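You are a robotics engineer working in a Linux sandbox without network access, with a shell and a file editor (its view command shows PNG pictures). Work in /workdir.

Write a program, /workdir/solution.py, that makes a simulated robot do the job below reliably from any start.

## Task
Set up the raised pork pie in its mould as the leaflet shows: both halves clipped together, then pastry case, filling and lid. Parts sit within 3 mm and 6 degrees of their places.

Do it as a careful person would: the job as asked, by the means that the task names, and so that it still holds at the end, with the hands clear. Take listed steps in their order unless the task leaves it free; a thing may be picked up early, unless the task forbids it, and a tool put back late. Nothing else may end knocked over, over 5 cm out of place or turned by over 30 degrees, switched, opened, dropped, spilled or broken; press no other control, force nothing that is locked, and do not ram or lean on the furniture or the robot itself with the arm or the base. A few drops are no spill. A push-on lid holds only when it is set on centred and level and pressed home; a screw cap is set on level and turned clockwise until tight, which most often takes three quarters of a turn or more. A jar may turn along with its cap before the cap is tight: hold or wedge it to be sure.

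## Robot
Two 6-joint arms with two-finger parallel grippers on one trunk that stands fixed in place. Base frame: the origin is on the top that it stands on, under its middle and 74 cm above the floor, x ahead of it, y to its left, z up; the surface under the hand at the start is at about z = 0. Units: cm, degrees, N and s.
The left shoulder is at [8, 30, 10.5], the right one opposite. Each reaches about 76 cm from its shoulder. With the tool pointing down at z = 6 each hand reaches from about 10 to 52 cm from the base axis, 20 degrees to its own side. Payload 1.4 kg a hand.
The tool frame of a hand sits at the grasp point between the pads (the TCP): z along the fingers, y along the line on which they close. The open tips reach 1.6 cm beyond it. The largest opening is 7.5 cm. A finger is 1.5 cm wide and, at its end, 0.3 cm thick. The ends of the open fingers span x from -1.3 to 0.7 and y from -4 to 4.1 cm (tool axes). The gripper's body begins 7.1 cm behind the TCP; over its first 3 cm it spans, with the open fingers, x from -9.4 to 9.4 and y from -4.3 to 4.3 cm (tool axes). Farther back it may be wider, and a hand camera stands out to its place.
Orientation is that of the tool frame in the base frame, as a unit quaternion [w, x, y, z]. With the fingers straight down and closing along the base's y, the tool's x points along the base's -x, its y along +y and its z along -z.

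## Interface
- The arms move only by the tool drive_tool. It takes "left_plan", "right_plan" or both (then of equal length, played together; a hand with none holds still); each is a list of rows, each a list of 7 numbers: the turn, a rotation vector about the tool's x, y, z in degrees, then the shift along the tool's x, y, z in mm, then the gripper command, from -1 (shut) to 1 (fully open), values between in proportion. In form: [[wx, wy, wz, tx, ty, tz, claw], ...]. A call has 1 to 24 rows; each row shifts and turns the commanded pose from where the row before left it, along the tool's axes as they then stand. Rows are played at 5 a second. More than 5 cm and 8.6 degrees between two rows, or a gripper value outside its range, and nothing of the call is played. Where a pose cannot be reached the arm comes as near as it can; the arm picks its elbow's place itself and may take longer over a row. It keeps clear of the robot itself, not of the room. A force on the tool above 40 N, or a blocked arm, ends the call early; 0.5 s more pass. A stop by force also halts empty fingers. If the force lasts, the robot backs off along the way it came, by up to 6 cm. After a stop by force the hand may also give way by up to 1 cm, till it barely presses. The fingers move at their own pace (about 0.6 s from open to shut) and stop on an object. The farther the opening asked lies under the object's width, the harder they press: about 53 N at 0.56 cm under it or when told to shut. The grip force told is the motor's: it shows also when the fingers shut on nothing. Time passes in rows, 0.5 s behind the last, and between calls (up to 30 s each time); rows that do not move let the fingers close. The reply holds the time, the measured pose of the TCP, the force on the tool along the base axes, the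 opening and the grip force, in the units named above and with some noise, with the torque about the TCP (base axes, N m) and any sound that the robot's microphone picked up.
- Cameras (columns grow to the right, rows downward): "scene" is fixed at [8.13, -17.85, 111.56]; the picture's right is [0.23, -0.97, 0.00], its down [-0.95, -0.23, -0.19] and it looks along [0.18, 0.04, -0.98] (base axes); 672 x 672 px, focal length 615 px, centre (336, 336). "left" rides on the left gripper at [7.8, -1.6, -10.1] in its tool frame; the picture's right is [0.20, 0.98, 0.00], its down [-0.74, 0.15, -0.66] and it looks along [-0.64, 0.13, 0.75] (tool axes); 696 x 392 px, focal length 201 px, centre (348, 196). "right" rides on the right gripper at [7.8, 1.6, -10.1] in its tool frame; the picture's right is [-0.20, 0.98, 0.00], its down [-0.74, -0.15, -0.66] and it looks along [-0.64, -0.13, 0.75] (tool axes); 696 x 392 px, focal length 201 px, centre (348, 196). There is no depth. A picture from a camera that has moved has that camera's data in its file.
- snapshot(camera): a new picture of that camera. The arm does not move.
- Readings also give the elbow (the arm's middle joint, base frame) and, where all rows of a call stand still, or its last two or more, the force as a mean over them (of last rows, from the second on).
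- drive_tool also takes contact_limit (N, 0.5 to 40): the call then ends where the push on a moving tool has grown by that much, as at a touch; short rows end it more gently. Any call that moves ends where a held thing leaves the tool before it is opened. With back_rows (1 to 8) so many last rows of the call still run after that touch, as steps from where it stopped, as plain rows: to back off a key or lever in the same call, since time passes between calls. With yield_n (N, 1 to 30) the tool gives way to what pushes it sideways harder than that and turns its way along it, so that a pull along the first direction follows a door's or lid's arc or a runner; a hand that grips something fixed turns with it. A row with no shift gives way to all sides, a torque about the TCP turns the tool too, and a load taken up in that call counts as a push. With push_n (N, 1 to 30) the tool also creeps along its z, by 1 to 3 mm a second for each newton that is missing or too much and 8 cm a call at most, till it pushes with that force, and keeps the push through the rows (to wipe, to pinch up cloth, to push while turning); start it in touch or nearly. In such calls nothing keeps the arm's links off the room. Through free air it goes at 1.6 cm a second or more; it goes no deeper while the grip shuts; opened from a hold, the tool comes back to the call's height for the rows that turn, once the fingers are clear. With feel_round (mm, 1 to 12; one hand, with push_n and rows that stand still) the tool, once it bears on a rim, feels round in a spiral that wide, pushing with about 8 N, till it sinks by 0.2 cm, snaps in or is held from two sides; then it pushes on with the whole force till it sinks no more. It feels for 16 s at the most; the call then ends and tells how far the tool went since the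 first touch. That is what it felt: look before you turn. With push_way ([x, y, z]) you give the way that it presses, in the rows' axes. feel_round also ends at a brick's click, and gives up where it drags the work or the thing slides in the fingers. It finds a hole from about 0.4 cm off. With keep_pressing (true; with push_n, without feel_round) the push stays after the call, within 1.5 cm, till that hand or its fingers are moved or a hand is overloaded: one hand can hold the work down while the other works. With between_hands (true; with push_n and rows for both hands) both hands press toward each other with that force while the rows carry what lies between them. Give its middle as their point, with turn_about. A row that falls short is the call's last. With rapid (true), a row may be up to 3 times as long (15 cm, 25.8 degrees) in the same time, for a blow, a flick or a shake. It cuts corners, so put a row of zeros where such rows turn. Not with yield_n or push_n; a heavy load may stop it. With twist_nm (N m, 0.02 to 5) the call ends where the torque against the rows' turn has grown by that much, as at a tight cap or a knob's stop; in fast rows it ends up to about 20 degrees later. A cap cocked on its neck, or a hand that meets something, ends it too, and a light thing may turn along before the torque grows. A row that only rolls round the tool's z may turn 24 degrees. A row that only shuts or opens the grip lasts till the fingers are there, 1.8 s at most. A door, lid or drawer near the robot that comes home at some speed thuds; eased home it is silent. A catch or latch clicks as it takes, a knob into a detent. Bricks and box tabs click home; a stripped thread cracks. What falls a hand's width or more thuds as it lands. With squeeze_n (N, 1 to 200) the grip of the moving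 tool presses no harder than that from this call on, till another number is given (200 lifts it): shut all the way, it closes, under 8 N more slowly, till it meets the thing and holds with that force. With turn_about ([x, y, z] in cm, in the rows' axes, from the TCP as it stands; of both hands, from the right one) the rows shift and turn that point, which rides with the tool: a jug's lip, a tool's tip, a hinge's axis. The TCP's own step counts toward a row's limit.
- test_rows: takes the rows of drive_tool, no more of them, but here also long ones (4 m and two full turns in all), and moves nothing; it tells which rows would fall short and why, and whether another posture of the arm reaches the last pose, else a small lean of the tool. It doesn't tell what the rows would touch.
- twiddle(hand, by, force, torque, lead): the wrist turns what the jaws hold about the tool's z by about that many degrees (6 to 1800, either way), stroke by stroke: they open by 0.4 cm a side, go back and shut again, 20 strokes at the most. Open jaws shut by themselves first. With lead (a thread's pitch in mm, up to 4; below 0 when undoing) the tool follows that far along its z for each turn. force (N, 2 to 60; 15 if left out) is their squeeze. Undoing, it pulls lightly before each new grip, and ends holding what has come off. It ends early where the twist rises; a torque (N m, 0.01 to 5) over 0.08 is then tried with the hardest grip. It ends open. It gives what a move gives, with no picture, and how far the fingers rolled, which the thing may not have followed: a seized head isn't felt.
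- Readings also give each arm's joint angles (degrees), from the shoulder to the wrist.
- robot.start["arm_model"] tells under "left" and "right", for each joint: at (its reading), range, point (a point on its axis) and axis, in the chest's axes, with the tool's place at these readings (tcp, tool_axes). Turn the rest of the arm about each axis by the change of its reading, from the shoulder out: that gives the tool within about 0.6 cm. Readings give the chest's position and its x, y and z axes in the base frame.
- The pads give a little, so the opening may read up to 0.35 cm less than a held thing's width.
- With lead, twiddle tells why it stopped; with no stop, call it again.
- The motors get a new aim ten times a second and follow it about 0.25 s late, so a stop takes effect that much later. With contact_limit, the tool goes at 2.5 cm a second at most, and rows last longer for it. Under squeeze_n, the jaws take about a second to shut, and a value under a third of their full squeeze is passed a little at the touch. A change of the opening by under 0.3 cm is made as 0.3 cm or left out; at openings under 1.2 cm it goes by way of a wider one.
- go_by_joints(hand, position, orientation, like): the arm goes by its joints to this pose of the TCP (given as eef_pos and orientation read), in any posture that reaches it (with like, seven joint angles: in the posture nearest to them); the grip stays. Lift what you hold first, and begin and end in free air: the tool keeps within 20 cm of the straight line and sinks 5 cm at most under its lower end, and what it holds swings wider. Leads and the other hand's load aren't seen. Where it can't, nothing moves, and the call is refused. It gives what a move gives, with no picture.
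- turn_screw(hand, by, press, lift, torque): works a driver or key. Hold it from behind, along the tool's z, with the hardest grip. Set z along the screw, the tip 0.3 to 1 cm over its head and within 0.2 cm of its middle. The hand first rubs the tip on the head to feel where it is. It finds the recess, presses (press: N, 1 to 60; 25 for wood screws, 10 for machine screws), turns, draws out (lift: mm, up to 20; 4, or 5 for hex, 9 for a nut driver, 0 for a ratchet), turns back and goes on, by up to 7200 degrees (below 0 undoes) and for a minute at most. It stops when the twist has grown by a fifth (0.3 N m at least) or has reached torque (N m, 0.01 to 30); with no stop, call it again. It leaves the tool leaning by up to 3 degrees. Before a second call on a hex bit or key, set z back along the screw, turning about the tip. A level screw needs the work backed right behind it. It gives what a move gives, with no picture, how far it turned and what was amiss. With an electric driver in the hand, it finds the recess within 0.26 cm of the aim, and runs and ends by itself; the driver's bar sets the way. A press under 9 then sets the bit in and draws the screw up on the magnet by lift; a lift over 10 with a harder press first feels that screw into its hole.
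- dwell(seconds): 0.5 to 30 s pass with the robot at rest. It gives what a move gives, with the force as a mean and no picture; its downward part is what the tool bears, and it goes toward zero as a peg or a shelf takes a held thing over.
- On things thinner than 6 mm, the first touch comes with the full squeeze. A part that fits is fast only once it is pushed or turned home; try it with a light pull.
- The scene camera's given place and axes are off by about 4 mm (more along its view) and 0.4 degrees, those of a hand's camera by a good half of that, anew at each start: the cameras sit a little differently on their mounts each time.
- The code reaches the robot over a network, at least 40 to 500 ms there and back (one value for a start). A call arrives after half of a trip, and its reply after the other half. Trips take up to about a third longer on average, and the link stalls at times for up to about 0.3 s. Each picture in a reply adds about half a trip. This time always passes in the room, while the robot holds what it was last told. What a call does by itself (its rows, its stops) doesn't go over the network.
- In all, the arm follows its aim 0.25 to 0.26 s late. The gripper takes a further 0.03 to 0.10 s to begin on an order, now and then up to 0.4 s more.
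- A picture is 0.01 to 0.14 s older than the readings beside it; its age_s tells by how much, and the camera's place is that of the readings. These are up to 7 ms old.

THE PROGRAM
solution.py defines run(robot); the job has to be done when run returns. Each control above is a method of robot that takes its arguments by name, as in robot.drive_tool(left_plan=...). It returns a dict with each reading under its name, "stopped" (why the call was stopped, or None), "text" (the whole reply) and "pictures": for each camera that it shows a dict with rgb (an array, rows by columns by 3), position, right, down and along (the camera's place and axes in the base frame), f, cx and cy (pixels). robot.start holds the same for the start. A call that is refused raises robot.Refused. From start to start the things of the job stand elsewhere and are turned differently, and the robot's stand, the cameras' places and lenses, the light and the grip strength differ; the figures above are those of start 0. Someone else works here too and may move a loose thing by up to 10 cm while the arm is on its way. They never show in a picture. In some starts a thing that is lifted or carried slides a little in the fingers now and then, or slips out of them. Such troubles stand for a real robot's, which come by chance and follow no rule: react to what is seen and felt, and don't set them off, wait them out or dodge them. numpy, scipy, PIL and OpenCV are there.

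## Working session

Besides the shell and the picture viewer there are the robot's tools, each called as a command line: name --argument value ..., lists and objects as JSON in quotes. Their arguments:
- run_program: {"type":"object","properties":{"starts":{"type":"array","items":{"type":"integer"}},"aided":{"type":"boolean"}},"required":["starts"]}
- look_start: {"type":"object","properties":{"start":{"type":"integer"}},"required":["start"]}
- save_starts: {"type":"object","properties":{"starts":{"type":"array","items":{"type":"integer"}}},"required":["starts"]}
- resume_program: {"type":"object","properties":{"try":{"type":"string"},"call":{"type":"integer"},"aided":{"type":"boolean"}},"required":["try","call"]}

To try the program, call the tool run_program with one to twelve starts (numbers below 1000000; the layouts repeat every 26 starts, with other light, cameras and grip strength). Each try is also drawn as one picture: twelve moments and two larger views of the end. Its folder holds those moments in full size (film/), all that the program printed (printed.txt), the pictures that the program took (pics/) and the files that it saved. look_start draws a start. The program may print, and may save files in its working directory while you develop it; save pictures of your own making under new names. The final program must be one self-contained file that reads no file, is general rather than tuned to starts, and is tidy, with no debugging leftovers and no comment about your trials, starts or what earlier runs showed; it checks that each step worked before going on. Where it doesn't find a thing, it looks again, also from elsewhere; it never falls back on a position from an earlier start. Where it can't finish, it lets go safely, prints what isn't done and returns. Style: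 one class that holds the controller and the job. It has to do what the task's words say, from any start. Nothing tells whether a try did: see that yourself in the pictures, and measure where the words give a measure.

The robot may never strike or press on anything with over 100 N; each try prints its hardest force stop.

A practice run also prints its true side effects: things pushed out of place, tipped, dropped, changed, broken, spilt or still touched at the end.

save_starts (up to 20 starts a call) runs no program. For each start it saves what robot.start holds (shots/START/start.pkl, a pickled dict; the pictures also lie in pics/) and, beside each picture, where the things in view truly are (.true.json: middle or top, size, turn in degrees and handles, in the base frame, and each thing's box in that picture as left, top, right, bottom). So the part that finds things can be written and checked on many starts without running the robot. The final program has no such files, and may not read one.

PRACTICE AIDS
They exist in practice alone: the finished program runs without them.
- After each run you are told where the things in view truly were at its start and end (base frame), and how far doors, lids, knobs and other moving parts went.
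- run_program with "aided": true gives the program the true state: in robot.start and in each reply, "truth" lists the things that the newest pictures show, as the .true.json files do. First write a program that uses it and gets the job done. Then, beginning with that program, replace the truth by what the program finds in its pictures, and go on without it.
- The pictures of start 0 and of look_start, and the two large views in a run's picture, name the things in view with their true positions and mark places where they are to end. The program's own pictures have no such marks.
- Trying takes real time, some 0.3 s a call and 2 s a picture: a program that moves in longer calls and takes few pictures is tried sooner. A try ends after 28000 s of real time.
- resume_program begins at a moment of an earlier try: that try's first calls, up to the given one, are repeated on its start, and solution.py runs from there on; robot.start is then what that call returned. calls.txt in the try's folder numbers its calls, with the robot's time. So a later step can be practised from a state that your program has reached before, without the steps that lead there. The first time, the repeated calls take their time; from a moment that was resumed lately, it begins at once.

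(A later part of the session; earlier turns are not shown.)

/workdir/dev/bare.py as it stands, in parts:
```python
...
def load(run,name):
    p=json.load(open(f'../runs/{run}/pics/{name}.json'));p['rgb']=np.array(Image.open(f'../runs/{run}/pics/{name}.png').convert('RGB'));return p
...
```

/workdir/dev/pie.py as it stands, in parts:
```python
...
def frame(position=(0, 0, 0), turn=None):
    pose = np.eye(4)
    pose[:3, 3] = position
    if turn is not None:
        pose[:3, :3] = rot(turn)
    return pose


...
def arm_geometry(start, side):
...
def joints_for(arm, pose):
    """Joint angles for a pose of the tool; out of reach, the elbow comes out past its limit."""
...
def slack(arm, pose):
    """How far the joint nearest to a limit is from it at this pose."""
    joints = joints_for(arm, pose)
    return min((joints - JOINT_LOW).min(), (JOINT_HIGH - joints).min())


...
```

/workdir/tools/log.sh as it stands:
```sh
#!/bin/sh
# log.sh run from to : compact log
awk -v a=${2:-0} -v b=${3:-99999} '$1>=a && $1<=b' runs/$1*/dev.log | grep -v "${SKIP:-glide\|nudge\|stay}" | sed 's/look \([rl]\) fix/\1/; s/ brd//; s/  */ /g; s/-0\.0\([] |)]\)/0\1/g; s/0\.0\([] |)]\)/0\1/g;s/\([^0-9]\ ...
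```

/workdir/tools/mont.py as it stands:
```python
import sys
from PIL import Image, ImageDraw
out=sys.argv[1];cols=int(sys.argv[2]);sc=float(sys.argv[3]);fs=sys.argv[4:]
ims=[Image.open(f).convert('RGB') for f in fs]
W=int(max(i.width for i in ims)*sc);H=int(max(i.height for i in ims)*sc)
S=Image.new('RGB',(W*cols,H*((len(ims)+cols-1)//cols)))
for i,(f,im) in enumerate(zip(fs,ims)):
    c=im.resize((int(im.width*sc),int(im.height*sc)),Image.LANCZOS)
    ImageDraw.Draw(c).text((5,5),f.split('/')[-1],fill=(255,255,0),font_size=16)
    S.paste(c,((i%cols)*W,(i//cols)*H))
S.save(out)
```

View /workdir/runs/030_start9/film.png

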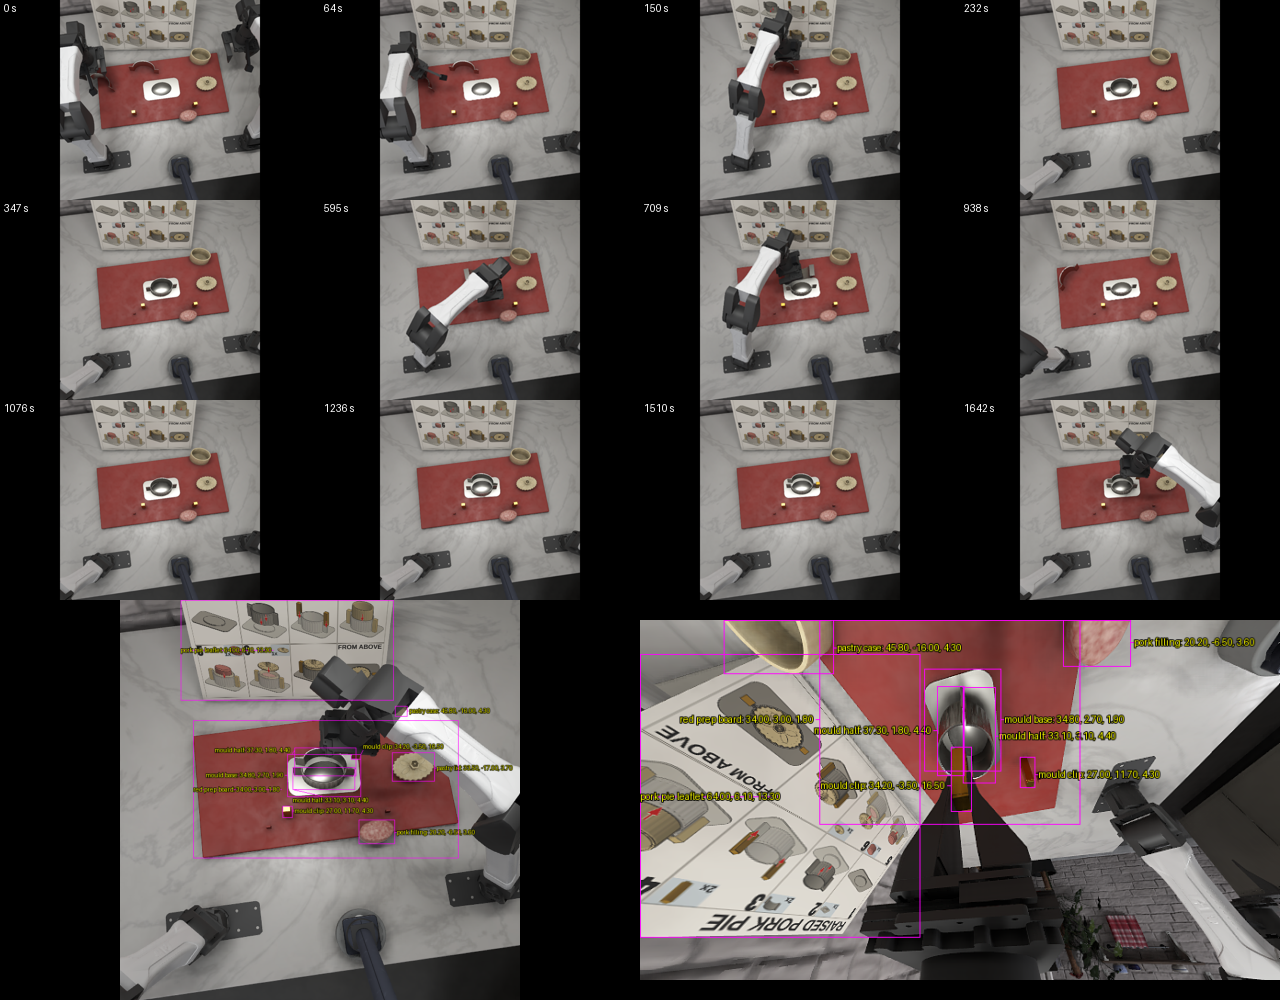

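```bash
cd /workdir && SKIP="stay" W=230 tools/log.sh 030_start9 137 232
```

```text
137 r .05 .88 held .62 at [-8.79 -7.11 3.39|.7 .6 -3.0] e(.1 .2 0 0 1/1) Fz-.4
137 INJECT clip .47
138 SETBACK the mould clip has slipped out
139 fingers 3.86 -> 3.84 0 N
142 glide r 2 [-11. -51. 17.] miss [ .07 -.24 -.09]
143 stock
143 take half left 1.0 [.68 3.20 4.58|15.7 0 179.3] TRUE-UP [-49. 20. 93. 59. 7. 42.]
146 glide l 2 [30. 4. 12.] miss [-.86 1.36 .17]
147 l 1.38 .71 base .69/.7[-.72 .33 .1] e(.3 .7 -.1 0 0/0)
147 inspect half .52 [-.89 .31 1.79|0 -.3 -179.4] e(.1 .1 0 1 0/0)
147 SEATED half True s.42 .16 .5 [-.17 -.02 .30|0 0 -179.5] TRUE hal(-.1 -.15 0 0/0) hal(.1 -.05 0 -1/0)
150 glide l 2 [-11. 51. 17.] miss [-.63 .82 -.18]
151 stock
151 take half left 1.4 [-.68 3.20 4.58|0 -10 0] TRUE-UP [-43. 31. 77. 65. 8. 49.]
154 glide l 2 [37. 3. 12.] miss [-1.28 1.39 .27]
155 l 1.00 .71 base .38/.7[-.17 .35 -.1] e(.4 .2 -.1 -0 0/0)
155 inspect half .08 [-.47 .57 1.79|-.3 0 -.7] e(.3 .4 0 0 0/0)
155 SEATED half False s.38 .36 .5 [-.30 .22 .30|0 0 -.5] TRUE hal(-.1 -.15 0 0/0) hal(.1 -.05 0 -1/0)
155 take half left 3.2 [-2.23 2.84 4.58|1.2 -9.9 14.2] TRUE-UP [-40. 29. 81. 62. 6. 36.]
156 glide l 1 [37. 5. 9.] miss [-1.54 1.31 -.22]
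157 l .17 .83 base .43/.7[-.18 .40 .2] base .43/.7[-.18 .40 .2] half .20/.8[-.17 -.02 -179.5] e(.1 .1 0 1 0/0)
158 glide l 1 [37. 5. 6.] miss [-.94 1.15 -.39]
159 l .07 .85 base .36/.7[-.16 .40 .1] base .36/.7[-.16 .40 .1] half .20/.9[-.17 -.02 -179.5] e(.1 .1 0 1 0/0)
160 glide l 1 [37. 5. 6.] miss [-.94 .93 -.07]
161 l .14 .85 base .38/.7[-.22 .39 .1] base .38/.7[-.22 .39 .1] half .26/.9[-.18 -.01 -179.5] e(.1 .1 0 1 0/0)
162 glide l 1 [37. 5. 6.] miss [-.75 .85 -.06]
163 l .11 .85 base .37/.7[-.27 .42 0] base .37/.7[-.27 .42 0] half .23/.9[-.18 -.01 -179.5] e(.1 .1 0 1 0/0)
164 glide l 1 [37. 5. 6.] miss [-.98 .84 -.2 ]
165 l .01 .84 base .37/.7[-.30 .40 0] base .37/.7[-.30 .40 0] half .26/.9[-.18 -.00 -179.4] e(.1 .1 0 1 0/0)
166 glide l 1 [37. 5. 6.] miss [-.91 .87 -.21]
167 l .04 .85 base .37/.7[-.36 .39 0] base .37/.7[-.36 .39 0] half .26/.9[-.18 .01 -179.1] e(.2 .1 0 1 0/0)
168 glide l 1 [37. 5. 6.] miss [-.94 .79 -.15]
169 l .05 .85 base .40/.7[-.43 .39 0] base .40/.7[-.43 .39 0] half .23/.9[-.18 .01 -179.1] e(.2 .1 0 1 0/0)
170 glide l 1 [37. 5. 6.] miss [-1. .8 -.27]
171 l .14 .86 base .44/.7[-.52 .38 0] base .44/.7[-.52 .38 0] half .25/.9[-.17 .01 -179.3] e(.2 .1 0 1 0/0)
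171 SETBACK the hand cannot be lined up
172 glide l 1 [36. 6. 10.] miss [-1.04 .91 -.44]
176 glide l 3 [-11. 51. 17.] miss [-1.21 1.3 -.33]
177 stock half off [ 3. . -.] 179 (0, 0)
177 take half left 1.0 [.68 3.20 4.58|15.7 0 179.3] TRUE-UP [-48. 21. 93. 59. 7. 41.]
180 glide l 2 [31. 4. 12.] miss [-1.33 1.59 .13]
181 l .98 .77 base .41/.7[-.65 .48 .1] e(.5 .7 -.1 0 0/0)
181 inspect half .16 [-1.02 .46 1.79|0 -.4 -179.4] e(.1 .3 0 1 0/0)
181 SEATED half False s.36 .36 .5 [-.37 -.02 .30|0 0 -179.5] TRUE hal(-.1 -.15 0 0/0)
181 take half left 1.0 [.68 3.20 4.58|15.7 0 179.3] TRUE-UP [-48. 20. 94. 59. 7. 42.]
182 glide l 1 [31. 4. 9.] miss [-1.43 1.56 -.11]
183 l .15 .70 base .43/.7[-.75 .59 .1] e(.6 .7 -.1 0 0/0) base .43/.7[-.75 .59 .1] e(.6 .7 -.1 0 0/0)
184 glide l 1 [31. 4. 6.] miss [-1.78 1.47 .79]
185 l .17 .69 base .63/.7[-.94 .67 .2] e(.7 .9 -.1 0 0/0) base .63/.7[-.94 .67 .2] e(.7 .9 -.1 0 0/0)
186 glide l 1 [31. 4. 6.] miss [-2.1 1.67 .04]
187 l .06 .69 base .67/.7[-.90 .71 0] e(.7 .9 -.1 0 0/0) base .67/.7[-.90 .71 0] e(.7 .9 -.1 0 0/0)
188 glide l 1 [31. 4. 6.] miss [-1.19 1.21 .04]
189 l .08 .70 base .62/.7[-.90 .69 0] e(.6 .9 -.1 0 0/0) base .62/.7[-.90 .69 0] e(.6 .9 -.1 0 0/0)
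190 glide l 1 [31. 4. 6.] miss [-1.14 1.23 -.03]
191 l .02 .70 base .61/.7[-.91 .67 0] e(.6 .9 -.1 -0 0/0) base .61/.7[-.91 .67 0] e(.6 .9 -.1 -0 0/0)
192 glide l 1 [31. 4. 6.] miss [-1.11 1.24 -.04]
193 l .01 .70 base .61/.7[-.91 .66 0] e(.6 .9 -.1 0 0/0) base .61/.7[-.91 .66 0] e(.6 .9 -.1 0 0/0)
194 glide l 1 [31. 4. 6.] miss [-1.06 1.22 .01]
195 l .03 .69 base .60/.7[-.91 .66 0] e(.6 .9 -.1 0 0/0) base .60/.7[-.91 .66 0] e(.6 .9 -.1 0 0/0)
196 glide l 1 [31. 4. 6.] miss [-1.01 1.15 -.02]
197 l .02 .70 base .62/.7[-.91 .65 0] e(.5 .9 -.1 0 0/0) base .62/.7[-.91 .65 0] e(.5 .9 -.1 0 0/0)
197 SETBACK the hand cannot be lined up
198 glide l 1 [30. 5. 10.] miss [-.91 1.09 -.33]
202 glide l 3 [-11. 51. 17.] miss [-.73 .68 -.29]
203 stock half off [ 3. -. -.] -179 (0, 0)
203 take half right 1.2 [-.68 3.20 4.58|0 -10 0] TRUE-UP [ 54. 30. 79. 63. -6. -35.]
206 glide r 3 [30. 2. 12.] miss [ .03 -.09 .05]
207 r .51 .89 base .78/.7[-.05 .10 .2] e(0 0 -.1 0 0/0)
207 inspect half .59 [-.18 .14 1.79|.1 .5 178.1] e(0 0 0 -0 0/0)
207 SEATED half True s.49 .20 2.2 [-.13 .04 .30|0 0 177.8] TRUE hal(-.2 .05 0 -2/0)
210 glide r 2 [-11. -51. 17.] miss [ .06 -.12 .07]
211 stock half off [ 3. -. -.] -179 (0, 0)
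211 take half left 3.2 [-2.23 2.84 4.58|1.2 -9.9 14.2] TRUE-UP [-40. 29. 82. 62. 6. 36.]
214 glide l 2 [37. 5. 12.] miss [-1.39 1.63 .17]
215 l 1.42 .80 base .68/.7[-.30 .45 .1] e(.4 .3 -.1 0 0/0)
215 inspect half .55 [-.75 10.10 4.72|-5.1 120 -130.9] e(.4 .6 0 1 85/93)
215 take half left 1.8 [-5.79 -.70 2.60|89.0 -15.7 -15.7] aside [-29. 30. 81. 63. 19. 56.]
216 glide l 3 [41. 9. 12.] miss [-1.93 1.17 .11]
217 l .26 .81
217 inspect half .53 [-.32 4.69 5.15|-94.4 -2.1 3.5] e(-.2 .2 .1 0 94/93)
217 take half left 1.8 [-5.79 -.70 2.60|89.0 -15.7 -15.7] aside [-29. 30. 82. 62. 18. 56.]
218 glide l 1 [41. 9. 9.] miss [-1.33 .87 .14]
219 l .05 .80 half .57/1.0[-.30 4.68 3.3] e(-.2 .2 .1 0 94/93)
220 glide l 1 [40. 9. 6.] miss [-.99 .77 .32]
221 l .20 .85 half .36/1.0[-.45 4.70 -.2] e(-.1 .2 -.1 1 94/94)
222 nudge J2 .31(-.41) J3 .00(+.26) J4 -2.68(+3.17) J5 .82(+.23) J6 3.82(-.11)
223 nudge J2 .24(-.24) J4 -3.43(+3.00) J6 .00(+.23)
224 nudge J2 .19(-.16) J3 .00(+.19) J4 -3.06(+2.95)
225 l .15 .84 half .37/.9[-.52 4.69 -2.3] e(-.1 .4 -.1 2 94/94)
226 fingers 0 -> 0 35.9 N
226 SETBACK the fingers missed the mould half
227 fingers 1.2 -> 1.22 .1 N
228 glide l 1 [40. 9. 10.] miss [-1.05 .74 -.08]
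231 glide l 3 [-11. 51. 17.] miss [-1.79 2. -.31]
232 stock half off [-. 1. .] -13 (94, 93)
232 take half left 2.0 [-5.74 -.68 2.60|89.8 -7.9 -7.9] aside [-32. 36. 72. 71. 11. 60.]
```

```bash
cd /workdir && SKIP="stay\|nudge" W=150 tools/log.sh 030_start9 0 137 | grep "glide\|INJ\|SETB\|fingers"
```

```text
 3 glide r 3 [-11. -51. 17.] miss [.03 .01 .03]
 5 glide l 3 [-11. 51. 17.] miss [-.09 -.03 -.16]
 9 glide l 2 [41. 26. 12.] miss [-.05 -.07 -.1 ]
 11 glide l 1 [41. 26. 9.] miss [-.08 -.06 -.13]
 13 glide l 1 [41. 26. 6.] miss [-.08 .03 -.11]
 16 fingers 0 -> .27 52.1 N
 17 glide l 1 [41. 26. 9.] miss [ .11 -.11 -.31]
 21 glide l 3 [29. 3. 13.] miss [ .09 .19 -.29]
 23 glide l 1 [29. 3. 13.] miss [ .1 -.02 -.2 ]
 25 glide l 1 [30. 3. 7.] miss [.13 .08 .36]
 37 fingers 1.47 -> 1.48 .1 N
 38 glide l 1 [31. 4. 11.] miss [ .1 -.2 .08]
 43 glide l 3 [-11. 51. 17.] miss [-1.02 1.12 -.51]
 47 glide l 2 [46. 9. 12.] miss [-.24 .32 -.29]
 49 glide l 1 [46. 9. 9.] miss [ .82 -.35 .53]
 51 glide l 1 [46. 9. 6.] miss [-.68 .44 -.43]
 57 fingers 0 -> .23 51.9 N
 58 glide l 1 [46. 9. 9.] miss [ .57 -.24 -.4 ]
 60 glide l 1 [38. 3. 13.] miss [-.24 .18 -.81]
 62 glide l 1 [37. 3. 7.] miss [-.2 .25 -.17]
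 80 fingers 1.43 -> 1.44 0 N
 81 glide l 1 [36. 3. 11.] miss [-.03 -.09 -.16]
 85 glide l 3 [-11. 51. 17.] miss [-1.75 2.26 .03]
 89 glide l 1 [24. 16. 13.] miss [-.76 .21 .09]
 91 glide l 1 [24. 16. 10.] miss [-.4 .24 -.21]
 93 glide l 1 [24. 16. 7.] miss [-.16 .02 .11]
 97 fingers 0 -> 1.14 51.9 N
 98 glide l 1 [24. 16. 10.] miss [-.03 .02 -.18]
 99 INJECT clip .47
100 SETBACK the mould clip has slipped out
101 fingers 3.94 -> 3.95 0 N
102 glide l 1 [24. 10. 17.] miss [ .03 -. .08]
105 glide l 2 [-11. 51. 17.] miss [-.91 .85 -.02]
109 glide l 2 [30. 3. 12.] miss [-.45 .73 .08]
114 glide l 3 [-11. 51. 17.] miss [-1.25 1.4 -.18]
118 glide l 2 [37. 3. 12.] miss [-.72 1.07 .15]
122 glide l 3 [-11. 51. 17.] miss [-1.19 1.25 -.3 ]
126 glide r 2 [26. 11. 13.] miss [.08 .24 .09]
128 glide r 1 [26. 11. 10.] miss [ . -.22 -.2 ]
130 glide r 1 [26. 11. 7.] miss [-.05 -.12 -.21]
135 fingers 0 -> 1.14 52.1 N
136 glide r 1 [26. 11. 10.] miss [.09 .19 .43]
137 INJECT clip .47
```

```bash
cd /workdir/dev && export OMP_NUM_THREADS=1 && cat > t_cmd.py <<'E'
import sys,pickle,glob
from pie import *
np.set_printoptions(precision=2,suppress=True,linewidth=200)
d=glob.glob('../runs/'+sys.argv[1]+'*')[0];side=sys.argv[2];a,b=int(sys.argv[3]),int(sys.argv[4])
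start,calls=pickle.load(open(d+'/calls.pkl','rb'))
arm=arm_geometry(start,side)
def P(r):
    T=frame(r[side+'_eef_pos']);T[:3,:3]=Rotation.from_quat(np.roll(r[side+'_orientation'],-1)).as_matrix();return T
T=P(start)
for i,(n,k,r) in enumerate(calls,1):
    if n!='drive_tool' or side+'_plan' not in k:continue
    lo=99
    for row in k[side+'_plan']:
        T=T@frame(np.array(row[3:6])/10,row[:3]);lo=min(lo,slack(arm,T))
    if a<=i<=b:print(i,len(k[side+'_plan']),'cmd',joints_for(arm,T).round(1),'read-cmd',joints_for(arm,P(r))-joints_for(arm,T),'slack %.1f'%lo,r['stopped'],'%.1f'%r['clock'])
    if a<=i<=b and len(sys.argv)>5:print(r['text'][:1500])
E
python3 t_cmd.py 030_start9 left 1 62
```

```text
4 24 cmd [111.7   9.   86.6  82.2  -0.2   0.3] read-cmd [ 0.29  1.2  -0.55 -0.53 -0.33  0.12] slack 5.8 None 15.0
5 15 cmd [130.   10.1  84.5  85.6  -0.   -0. ] read-cmd [ 0.08 -0.42  0.81 -0.75 -0.1   0.39] slack 2.3 None 18.6
8 24 cmd [  2.3  19.1  80.6  75.   -8.3 -54.8] read-cmd [ 0.39  0.05  0.15 -0.31  0.59  0.64] slack 3.2 None 49.3
9 11 cmd [ -4.8  18.8  82.5  73.6  -8.5 -57.6] read-cmd [ 0.02  0.29 -0.16  0.14  0.3   0.03] slack 13.3 None 52.1
11 13 cmd [ -3.4  23.8  84.1  71.   -9.1 -53.9] read-cmd [-0.14 -0.22  0.02  0.11  0.33 -0.35] slack 14.7 None 57.8
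13 12 cmd [ -3.5  24.8  89.   64.8  -9.  -53.5] read-cmd [ 0.06 -0.38  0.41 -0.23  0.25 -0.19] slack 17.6 None 61.0
16 8 cmd [ -3.5  24.8  89.   64.8  -9.  -53.5] read-cmd [ 0.06 -0.34  0.37 -0.23  0.25 -0.18] slack 23.2 None 63.9
17 13 cmd [ -3.4  23.4  83.   71.6  -8.9 -53.5] read-cmd [-0.17  0.72  0.77 -0.72  0.14 -0.15] slack 16.2 None 67.2
19 24 cmd [-18.2  27.7  68.1  82.4  -3.7 -21.8] read-cmd [ 0.32 -0.62  0.97 -0.41 -0.31 -0.48] slack 5.6 None 73.2
20 24 cmd [-47.6  26.1  70.1  81.6   5.7  37.9] read-cmd [ 0.33  0.78  0.35 -0.21 -0.4  -0.52] slack 5.5 None 78.6
21 11 cmd [-49.7  24.8  73.   80.2   6.2  42.5] read-cmd [ 0.13  0.99  0.08  0.11 -0.26 -0.15] slack 6.5 None 81.4
23 8 cmd [-47.7  22.6  75.3  79.5   5.9  44. ] read-cmd [-0.02  1.03 -0.06 -0.    0.14 -0.38] slack 8.0 None 84.1
25 16 cmd [-46.4  25.   85.9  67.9   7.4  44.7] read-cmd [ 0.01 -0.26  0.05 -0.01 -0.34 -0.14] slack 9.1 None 88.3
27 11 cmd [-46.4  25.3  85.9  67.9   7.7  44.7] read-cmd [-0.1  -0.38  0.06 -0.03  0.33 -0.25] slack 20.1 None 91.4
28 11 cmd [-46.4  25.5  85.9  67.9   7.3  44.7] read-cmd [-0.13 -0.22  0.14 -0.26  0.38 -0.27] slack 20.1 None 94.2
30 10 cmd [-46.4  26.7  85.9  67.9   7.3  44.7] read-cmd [-0.18 -1.12  0.35 -0.3   0.27 -0.28] slack 20.1 None 97.2
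31 10 cmd [-46.4  25.5  85.9  67.9   7.3  44.7] read-cmd [-0.1  -0.09  0.48 -0.24  0.16 -0.21] slack 20.1 None 99.8
32 11 cmd [-46.4  25.5  85.9  66.3   5.8  45.2] read-cmd [-0.16 -0.2   0.57  0.28  0.46 -0.74] slack 20.1 None 102.6
34 11 cmd [-46.4  25.5  85.9  66.1   5.6  45.4] read-cmd [-0.17 -0.03  0.3   0.53  0.43 -0.43] slack 20.2 None 105.8
36 9 cmd [-46.4  26.1  85.9  66.1   5.6  45.4] read-cmd [-0.04 -0.44  0.3   0.49  0.43 -0.46] slack 21.9 None 108.6
37 3 cmd [-46.4  26.1  85.9  66.1   5.6  45.4] read-cmd [ 0.   -0.54  0.44  0.36  0.44 -0.1 ] slack 21.9 None 110.0
38 14 cmd [-46.4  24.7  77.4  75.7   5.9  45.5] read-cmd [ 0.    0.62 -0.15 -0.14  0.17 -0.16] slack 12.1 None 113.4
40 24 cmd [ 5.  21.  76.4 82.3  3.5 32.6] read-cmd [-0.06  1.03 -0.39 -0.79  0.43  0.5 ] slack 5.7 None 119.2
41 24 cmd [83.7 14.3 81.1 85.6  0.4 14.1] read-cmd [ 0.16 -0.02  1.51 -0.86  0.74  0.52] slack 2.4 None 124.6
42 24 cmd [132.1  13.7  80.   87.   -1.3   3.3] read-cmd [ 0.17 -0.45  0.98 -0.54  0.08  0.38] slack 1.0 None 130.0
43 1 cmd [132.1  13.4  80.3  87.   -1.3   3.3] read-cmd [ 0.13 -0.21  0.7  -0.51  0.08  0.34] slack 1.0 None 130.8
45 24 cmd [59.6 27.1 66.4 86.1  7.6 36.9] read-cmd [ 0.23 -1.    0.72  0.38 -0.28 -0.25] slack 1.0 None 136.7
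46 24 cmd [-20.6  41.   49.7  87.   17.5  75.2] read-cmd [ 0.43 -0.54  0.45  0.02 -0.26 -0.43] slack 1.0 None 142.1
47 11 cmd [-27.6  41.4  50.2  86.1  18.2  78.4] read-cmd [ 0.18  0.4   0.15 -0.03 -0.27 -0.06] slack 1.0 None 144.9
49 11 cmd [-25.3  47.   45.2  87.   18.3  81.5] read-cmd [-0.15 -0.33 -0.29  0.11 -0.52 -0.58] slack 1.0 None 150.2
51 13 cmd [-24.9  46.4  53.2  83.   18.5  81. ] read-cmd [-0.19  0.05  0.35  0.02 -0.52 -0.13] slack 1.0 None 153.7
53 10 cmd [-24.9  46.4  53.2  82.1  18.5  81. ] read-cmd [-0.13 -0.17 -0.63  0.48 -0.3  -0.1 ] slack 5.7 None 156.5
54 11 cmd [-24.9  46.9  53.2  82.2  18.5  81. ] read-cmd [-0.09 -1.12  0.95 -0.8  -0.28 -0.13] slack 5.6 None 159.3
55 10 cmd [-24.9  46.9  53.2  81.5  18.5  81. ] read-cmd [-0.12 -0.64  0.31 -0.24 -0.23 -0.06] slack 6.4 None 161.9
57 8 cmd [-24.9  46.9  53.2  81.5  18.5  81. ] read-cmd [-0.13 -0.74  0.53 -0.35 -0.23 -0.06] slack 6.5 None 164.6
58 13 cmd [-25.   47.4  45.5  87.   18.1  81.2] read-cmd [ 0.01 -0.53  1.14 -0.69  0.01 -0.31] slack 1.0 None 167.8
60 17 cmd [-37.8  33.3  59.2  80.3  13.2  53. ] read-cmd [ 0.05  0.69  0.58 -0.26  0.14  0.12] slack 1.1 None 172.2
62 22 cmd [-38.6  28.8  79.2  61.7  11.9  52.4] read-cmd [0.27 0.53 0.59 0.2  0.45 0.06] slack 8.1 None 177.8
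```

```bash
cd /workdir && SKIP="stay\|nudge\|glide" W=170 tools/log.sh 030_start9 0 137 | grep "base" | head -50; python3 tools/mont.py /tmp/m.png 2 0.7 runs/030_start9/ov/{110,119,147,155}.jpg
```

```text
 22 l 1.13 .81 held .48 at [1.14 -1.62 6.13|1.4 1.3 179.6] e(.1 .1 .2 1 1/1) Fz-.4 base .68/.7[-.23 .16 0] base .68/.7[-.23 .16 0]
 24 l .14 .82 held .50 at [.08 -1.12 6.60|.3 .4 179.7] e(0 .1 .2 1 0/1) Fz-.5 base .72/.8[-.27 .18 0] base .72/.8[-.27 .18 0]
 26 l .08 .84 held .49 at [-.14 -.49 1.17|.3 -1.4 -179.4] e(0 0 .2 2 1/0) Fz0 base .61/.9[-.26 .21 -.2] base .61/.9[-.26 .21 -.2]
 29 l .01 .83 held .48 at [.04 -.72 .72|.6 -2.9 -179.6] e(0 0 .2 1 2/1) Fz-.4 base .63/.9[-.22 .19 -.2] base .63/.9[-.22 .19 -.2]
 33 l .04 .83 held .46 at [-.16 -.17 .60|-.5 -.1 -179.3] e(0 0 .2 2 0/0) Fz-1.0 base .63/.9[-.22 .18 -.1] base .63/.9[-.22 .18 -.1]
 35 l .02 .84 held .47 at [-.11 .03 .65|-.5 .5 -179.7] e(0 0 .1 1 0/1) Fz-1.7 base .64/.9[-.19 .18 -.2] base .64/.9[-.19 .18 -.2]
 39 l .07 .82 base .72/.9[-.18 .17 0] e(.2 .2 -.1 -0 0/0)
 61 l .30 .84 held .47 at [-.03 .93 6.58|-1.7 1.5 -1.0] e(.1 .1 .1 -0 2/2) Fz-.5 base .69/.3[-.15 .09 .3] base .69/.3[-.15 .09 .3] half .49/.8[-.09 -.02 178.8]
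 63 l .38 .87 held .49 at [-.04 .55 .95|1.5 .8 -1.2] e(0 .2 .2 -0 2/2) Fz-.4 base .61/.4[-.20 .09 .4] base .61/.4[-.20 .09 .4] half .43/.9[-.11 -.01 178.5]
 67 l .07 .87 held .45 at [-.11 .84 .94|3.7 .2 -.7] e(0 .2 .1 -1 4/3) Fz-1.7 base .60/.4[-.11 .05 .2] base .60/.4[-.11 .05 .2] half .46/1.0[-.13 -.00 178.5]
 70 l .03 .87 held .45 at [-.01 .70 .89|3.4 .2 -.4] e(0 .2 .2 -0 3/3) Fz-1.4 base .63/.4[-.08 .05 .2] base .63/.4[-.08 .05 .2] half .44/1.0[-.14 .00 178.7]
 74 l .08 .85 held .42 at [-.08 .10 .53|1.7 .5 -1.3] e(0 .2 .2 -0 2/1) Fz-1.3 base .64/.4[-.09 .08 .3] base .64/.4[-.09 .08 .3] half .33/.8[-.17 -.02 178.3]
 76 l .03 .87 held .43 at [-.09 .06 .56|1.2 .3 -1.8] e(0 .2 .2 -1 1/1) Fz-1.2 base .65/.4[-.05 .07 .3] base .65/.4[-.05 .07 .3] half .32/.8[-.18 -.02 178.1]
 78 l .04 .86 held .42 at [-.14 -.05 .58|.6 .4 -1.5] e(0 .2 .2 -1 1/1) Fz-.9 base .62/.4[-.09 .07 .2] base .62/.4[-.09 .07 .2] half .30/.8[-.19 -.04 178.1]
 82 l .10 .84 base .63/.4[-.03 .04 .2] e(0 0 -.1 0 0/0)
110 l 2.26 .81 base .71/.7[-.14 .12 .1] e(.1 .1 -.1 0 0/0)
119 l 1.55 .68 base .62/.6[-.34 .24 .3] e(.2 .3 -.1 0 0/0)
```

View /tmp/m.png

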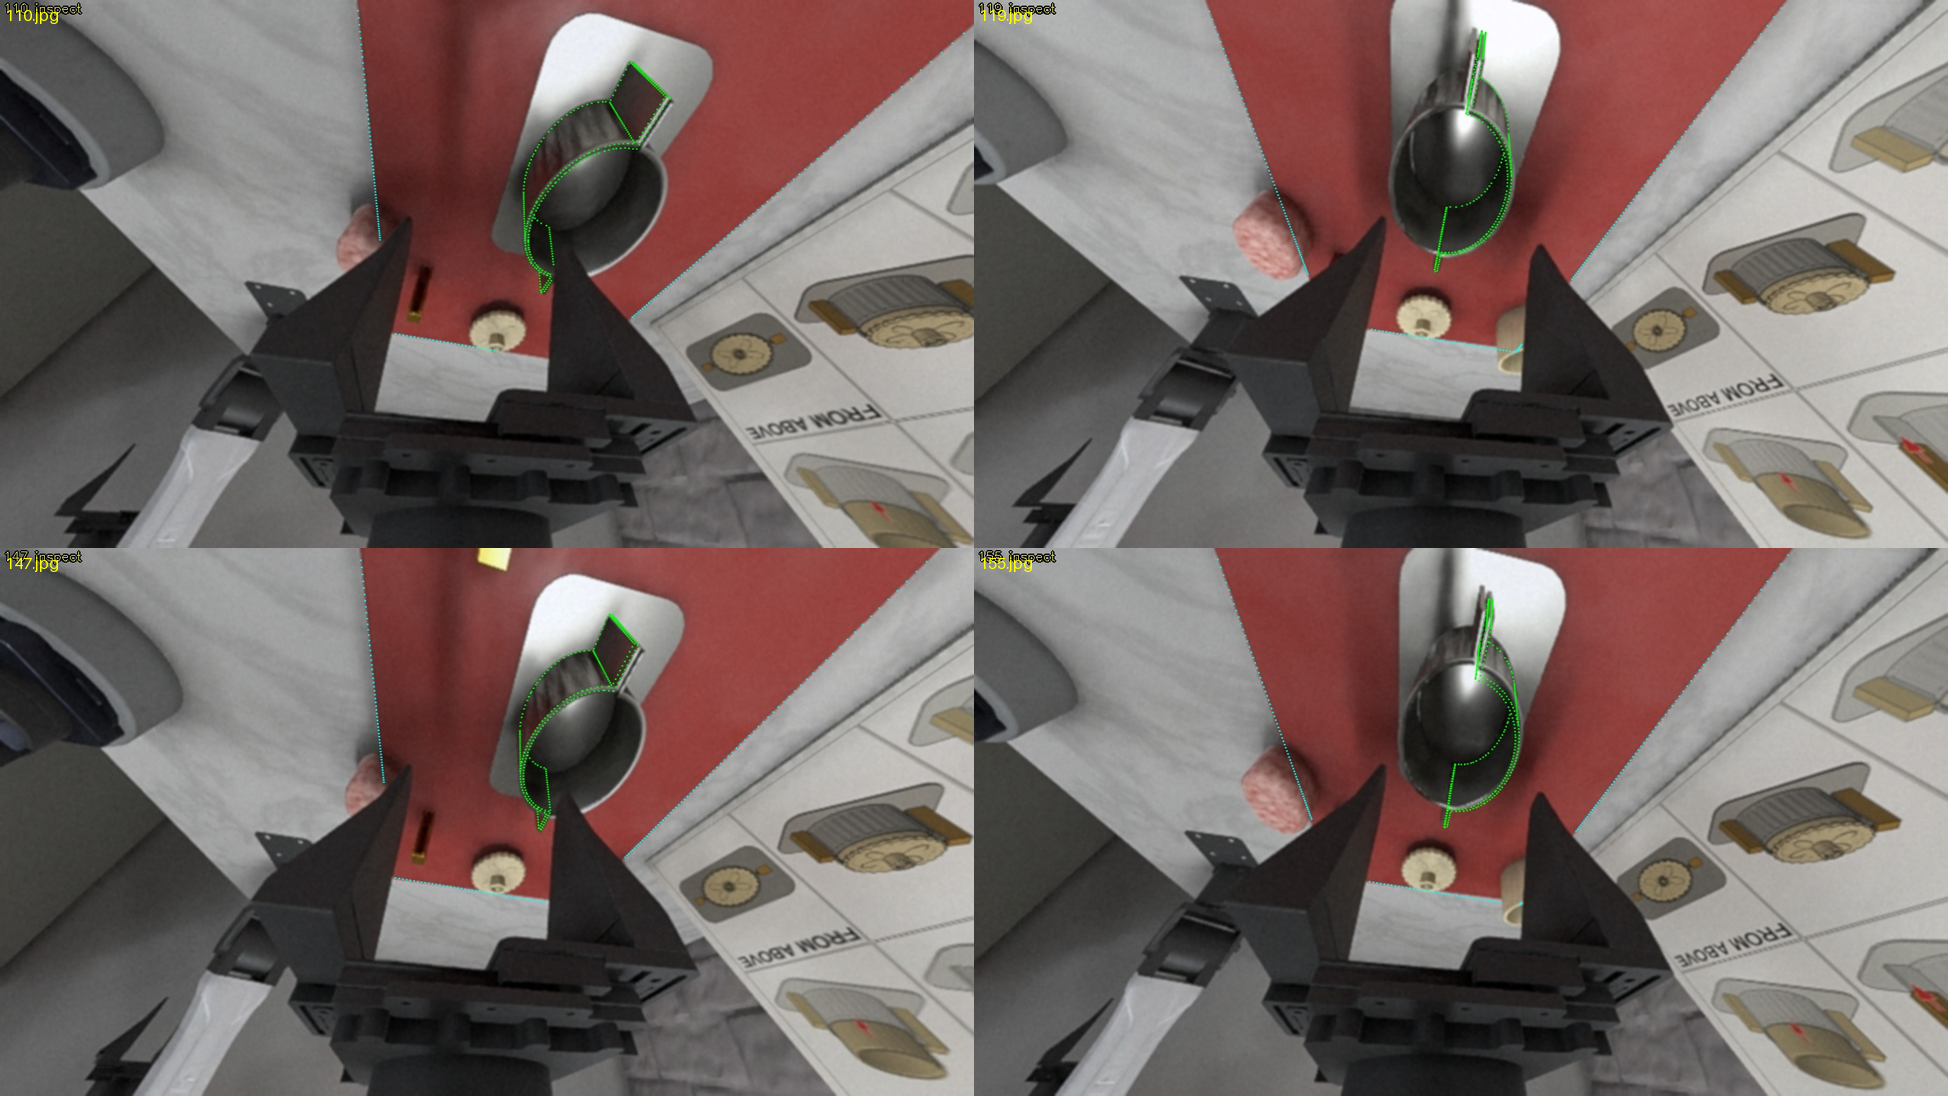

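```bash
cd /workdir && SKIP="stay\|nudge" W=190 tools/log.sh 030_start13 98 272 | grep -v "half\b.*TRUE\|glide.*\[-11"
```

```text
 98 fingers 0 -> 1.13 56.1 N
 99 glide r 1 [ 19. -15. 10.] miss [-.01 -.01 -.04]
100 r .13 .85 held .65 at [-13.15 -9.35 2.91|-.3 .5 -4.3] e(.1 0 0 1 1/1) Fz-.4
100 INJECT clip .75
103 SETBACK the mould clip has slipped out
104 fingers 3.93 -> 3.94 .1 N
105 glide r 1 [ 30. -17. 18.] miss [.68 .28 . ]
108 stock clip off [-. . .] 35 (90, 90)
111 glide r 3 [ 26. -28. 12.] miss [-.15 -.08 .12]
112 r .17 .90 base .79/.7[.01 .04 .1] e(0 0 -.1 0 0/0)
112 inspect half .59 [.00 -.14 1.82|0 0 -178.6] e(0 0 0 0 0/0)
116 stock clip off [-. . .] 35 (90, 90)
119 glide r 3 [ 32. -27. 12.] miss [-.39 -.16 -.16]
120 r .14 .89 base .74/.5[.01 -.02 0] e(0 0 -.1 0 0/0)
120 inspect half .63 [-.04 -.08 1.82|0 0 1.6] e(0 0 0 1 0/0)
124 stock clip off [-. . .] 35 (90, 90)
124 take clip left 3.0 [-1.17 -.00 5.02|-87.3 0 157.4] aside [-67. 28. 94. 28. -8. -13.]
127 glide l 3 [ 26. -13. 9.] miss [-.02 .17 .01]
128 l .53 .89
128 facing x [ . -. -1.] z [-.6 .8 -. ] s.57
128 inspect clip .57 [-10.32 .49 2.30|104.9 36.8 -104.9] e(.1 -.1 0 55 90/90)
128 take clip left 21.6 [-1.18 -.00 4.99|-115.7 0 137.9] aside [-64. 49. 54. 67. -2. -13.]
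130 glide l 1 [ 26. -13. 6.] miss [.11 . .46]
131 l .06 .89 clip .50/1.0[-10.36 .44 71.6] e(.1 -.1 0 87 90/90)
132 glide l 1 [ 26. -13. 3.] miss [-.07 .06 .06]
133 l .19 .89 clip .50/1.0[-10.40 .41 57.8] e(0 0 0 73 90/90)
134 l .00 .89 clip .47/1.0[-10.41 .42 56.5] e(.1 0 0 72 90/90)
135 fingers 0 -> 1.09 56.2 N
136 glide l 1 [ 26. -12. 7.] miss [ .01 .01 -.02]
137 l .06 .89 held .38 at [-10.54 .56 3.71|104.8 37.5 -104.6] e(.1 0 0 -47 90/90) Fz-1.2
139 glide l 1 [39. -1. 6.] miss [-.23 .15 -.68]
140 l .42 .75 held .45 at [-21.66 7.28 2.99|-109.8 30.2 110.6] e(-.1 0 .1 -45 90/90) Fz-1.0
141 glide l 1 [39. -1. 4.] miss [ .12 -.12 .3 ]
142 l .05 .70 held .40 at [-21.49 7.78 1.77|-110.4 29.3 109.6] e(-.1 -.1 .1 -82 90/90) Fz-.3
144 fingers 2.4 -> 2.42 0 N
145 glide l 1 [39. -1. 7.] miss [ .08 -.06 -.02]
148 glide l 3 [ 1. 57. 16.] miss [-.06 .74 .27]
149 stock clip off [-. . .] -71 (90, 90)
149 take clip left 3.8 [-1.17 -.00 5.02|-87.3 0 157.4] aside [-37. 39. 73. 64. 32. 82.]
152 glide l 3 [39. -1. 9.] miss [-.11 .25 -.34]
153 l .35 .69
153 facing x [-. -. -1.] z [ .5 .9 -. ] s.59
153 inspect clip .59 [-21.64 7.58 2.30|-110.1 30.1 110.1] e(-.1 -.1 0 33 90/90)
153 take clip left 3.8 [-1.17 -.00 5.02|-87.3 0 157.4] aside [-37. 39. 73. 64. 32. 82.]
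154 glide l 1 [39. -1. 6.] miss [-.07 .07 .07]
155 l .09 .67 clip .56/1.0[-21.65 7.53 5.1] e(-.2 -.1 0 42 90/90)
156 glide l 1 [39. -1. 3.] miss [ .14 -.07 .78]
157 l .07 .57 clip .51/1.0[-21.59 7.47 9.8] e(-.2 -.2 0 47 90/90)
160 l .04 .61 clip .52/1.0[-21.57 7.46 12.1] e(-.2 -.2 0 49 90/90)
161 fingers 0 -> 1.13 56.1 N
162 glide l 1 [39. -1. 6.] miss [ .04 .03 -.52]
163 l .18 .67 held .53 at [-21.53 7.77 3.17|-110.3 30.3 109.8] e(0 -.3 0 58 90/90) Fz-.3
166 glide l 1 [26. -2. 9.] miss [ .26 .15 -.25]
167 l .17 .89 held .54 at [-23.94 -2.24 2.61|.7 .3 -30] e(.1 -.1 .1 0 1/1) Fz-.7
168 glide l 1 [26. -2. 7.] miss [-.04 -.03 .04]
169 l .24 .87 held .53 at [-24.22 -2.96 .71|.5 .1 -30.4] e(.1 .1 .1 -0 0/1) Fz.3
171 fingers 2.4 -> 2.42 0 N
172 glide l 1 [26. -1. 10.] miss [-.06 . -.12]
175 glide l 3 [ 1. 57. 16.] miss [.23 .57 .11]
176 stock
176 take clip right 3.0 [-.61 .00 5.38|0 -10 0] [-39. -24. 135. 63. 8. 53.]
178 glide r 2 [ 19. -39. 13.] miss [-.12 .08 -.03]
179 r .25 .86
179 facing x [-.1 -1. . ] z [. . 1.] s.47
179 inspect clip .50 [12.96 -9.48 1.50|0 0 -3.8] e(0 0 0 -4 0/0)
179 take clip right 3.0 [-.61 .00 5.38|0 -10 0] [-38. -24. 135. 63. 8. 55.]
180 glide r 1 [ 20. -39. 10.] miss [-.26 .23 -.04]
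181 r .05 .82 clip .41/1.0[12.98 -9.50 -4.3] e(0 0 0 -4 0/0)
182 glide r 1 [ 19. -39. 7.] miss [-.12 .01 -.09]
183 r .05 .80 clip .44/1.0[13.05 -9.49 -2.8] e(0 -.1 0 -3 0/0)
185 r .02 .81 clip .44/1.0[13.03 -9.49 -2.2] e(0 0 0 -2 0/0)
186 fingers 0 -> 1.13 56.0 N
187 glide r 1 [ 19. -39. 10.] miss [-.1 .08 -.11]
188 r .03 .84 held .46 at [12.91 -9.63 2.89|-.4 .3 -4.5] e(.1 .1 0 -1 1/0) Fz-1.1
188 INJECT clip .46
190 SETBACK the mould clip has slipped out
191 fingers 3.93 -> 3.94 .1 N
192 glide r 1 [ 32. -38. 17.] miss [-.08 -.04 .03]
195 stock clip off [ . -. .] 42 (90, 90)
198 glide r 3 [ 25. -28. 12.] miss [-.12 -.05 .01]
199 r .23 .89 base .78/.7[.01 .03 .1] e(0 0 -.1 0 0/0)
199 inspect half .57 [-.00 -.15 1.82|0 0 -178.5] e(0 0 0 0 0/0)
203 stock clip off [ . -. .] 42 (90, 90)
206 glide r 3 [ 32. -27. 12.] miss [-.34 -. -.14]
207 r .15 .89 base .76/.5[.02 -.03 .1] e(0 0 -.1 0 0/0)
207 inspect half .65 [-.02 -.08 1.82|0 0 1.5] e(0 0 0 0 0/0)
211 stock clip off [ . -. .] 42 (90, 90)
211 take clip NONE
213 glide r 2 [ 34. -43. 12.] miss [-.07 -.01 .07]
214 r .20 .86
214 facing x [ . . -1.] z [ .7 -.7 -. ] s.57
214 inspect clip .56 [13.79 2.74 2.30|-33.3 85.5 33.3] e(0 0 0 47 90/90)
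214 take clip right 20.7 [-1.18 .00 .61|0 -100 0] aside [-24. 6. 118. 47. 4. 23.]
215 glide r 3 [ 32. -41. 9.] miss [-.15 .17 -.06]
216 r .22 .89
216 facing x [-. -. -1.] z [ .7 -.7 -. ] s.54
216 inspect clip .54 [13.83 2.71 2.30|-33.2 85.5 33.2] e(0 0 0 3 90/90)
216 take clip right 20.7 [-1.18 .00 .61|0 -100 0] aside [-24. 6. 118. 47. 4. 23.]
217 glide r 1 [ 32. -41. 6.] miss [-.02 .12 -.13]
218 r .06 .84 clip .47/1.0[13.79 2.70 -88.4] e(0 0 0 2 90/90)
219 glide r 1 [ 32. -41. 3.] miss [-.02 .06 -.1 ]
220 r .06 .87 clip .41/1.0[13.83 2.70 -86.7] e(0 0 0 3 90/90)
222 r .02 .87 clip .46/1.0[13.94 2.84 -72.8] e(.1 -.1 0 17 90/90)
223 fingers 0 -> 1.09 55.5 N
224 glide r 1 [ 32. -41. 7.] miss [-.1 .11 -.14]
225 r .11 .84 held .39 at [13.89 2.74 3.66|-33.3 85.4 32.5] e(.1 -.2 0 54 90/90) Fz-1.5
228 glide r 3 [37. -8. 6.] miss [-.09 -. -.11]
229 r .10 .89 held .39 at [-18.70 7.55 2.90|-110.7 29.3 109.6] e(.1 .1 .2 28 90/92) Fz-1.7
230 glide r 1 [37. -8. 4.] miss [-.07 .07 .06]
231 r .05 .89 held .41 at [-18.69 7.54 1.54|-110.6 29.1 109.9] e(.2 0 .2 52 90/91) Fz.0
233 fingers 2.4 -> 2.42 .1 N
234 glide r 1 [36. -8. 7.] miss [-.05 .04 -.15]
238 stock clip off [-. . .] 16 (90, 90)
238 take clip left 3.8 [-1.17 -.00 5.02|-87.3 0 157.4] aside [-40. 43. 67. 64. 31. 78.]
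241 glide l 2 [39. -4. 9.] miss [-.39 .16 .07]
242 l .18 .68
242 facing x [ . -. -1.] z [ .5 .9 -. ] s.57
242 inspect clip .58 [-18.37 7.10 2.30|-110.1 30 110.1] e(-.2 -.2 0 45 90/90)
242 take clip left 3.8 [-1.17 -.00 5.02|-87.3 0 157.4] aside [-40. 43. 67. 64. 31. 78.]
243 glide l 1 [38. -4. 6.] miss [-.3 . . ]
244 l .16 .58 clip .51/1.0[-18.41 7.06 13.5] e(-.2 -.2 0 48 90/90)
245 glide l 1 [38. -4. 3.] miss [-.26 -.24 .39]
246 l .06 .65 clip .50/1.0[-18.42 7.04 18.0] e(-.2 -.2 0 52 90/90)
249 l .04 .66 clip .49/1.0[-18.41 7.04 19.2] e(-.2 -.2 0 53 90/90)
250 fingers 0 -> 1.13 56.1 N
251 glide l 1 [38. -4. 6.] miss [-.15 -. -.32]
252 l .22 .61 held .49 at [-18.48 7.14 3.48|-110.6 30.5 110.3] e(-.1 -.2 0 27 90/90) Fz-1.5
253 SETBACK the mould clip has slipped out
254 fingers 1.2 -> 1.21 0 N
255 glide l 1 [35. -5. 12.] miss [-.01 .06 -.29]
258 glide l 3 [ 1. 57. 16.] miss [-.07 1.31 -.02]
259 stock clip off [-. . .] 66 (90, 90)
259 take clip right 3.7 [.61 -.00 5.38|15.7 0 179.3] [ 55. 14. 100. 55. -1. -5.]
261 glide r 2 [25. -3. 13.] miss [-.5 -.13 -.81]
262 r .24 .86
262 facing x [-.5 -.9 -. ] z [ . -. 1.] s.50
262 inspect clip .50 [-24.34 -2.94 1.50|0 0 -32.0] e(.4 .1 0 -2 0/0)
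262 take clip right 3.7 [.61 -.00 5.38|15.7 0 179.3] [ 54. 15. 100. 55. -1. -4.]
263 glide r 1 [25. -3. 10.] miss [-.04 -.08 -.26]
264 r .13 .86 clip .60/1.0[-24.22 -3.06 -31.4] e(.2 0 0 -1 0/0)
265 glide r 1 [25. -3. 7.] miss [-.05 .05 -.02]
266 r .06 .86 clip .58/1.0[-24.23 -3.04 -33.2] e(.3 0 0 -3 0/0)
267 r .02 .87 clip .58/1.0[-24.23 -3.06 -33.1] e(.2 0 0 -3 0/0)
268 fingers 0 -> 1.13 56.1 N
269 glide r 1 [25. -3. 10.] miss [-.04 .03 -.35]
270 r .07 .87 held .58 at [-24.29 -3.08 2.50|.7 -.5 -31.6] e(.2 .1 0 0 1/1) Fz.8
270 INJECT clip .83
272 SETBACK the mould clip has slipped out
```

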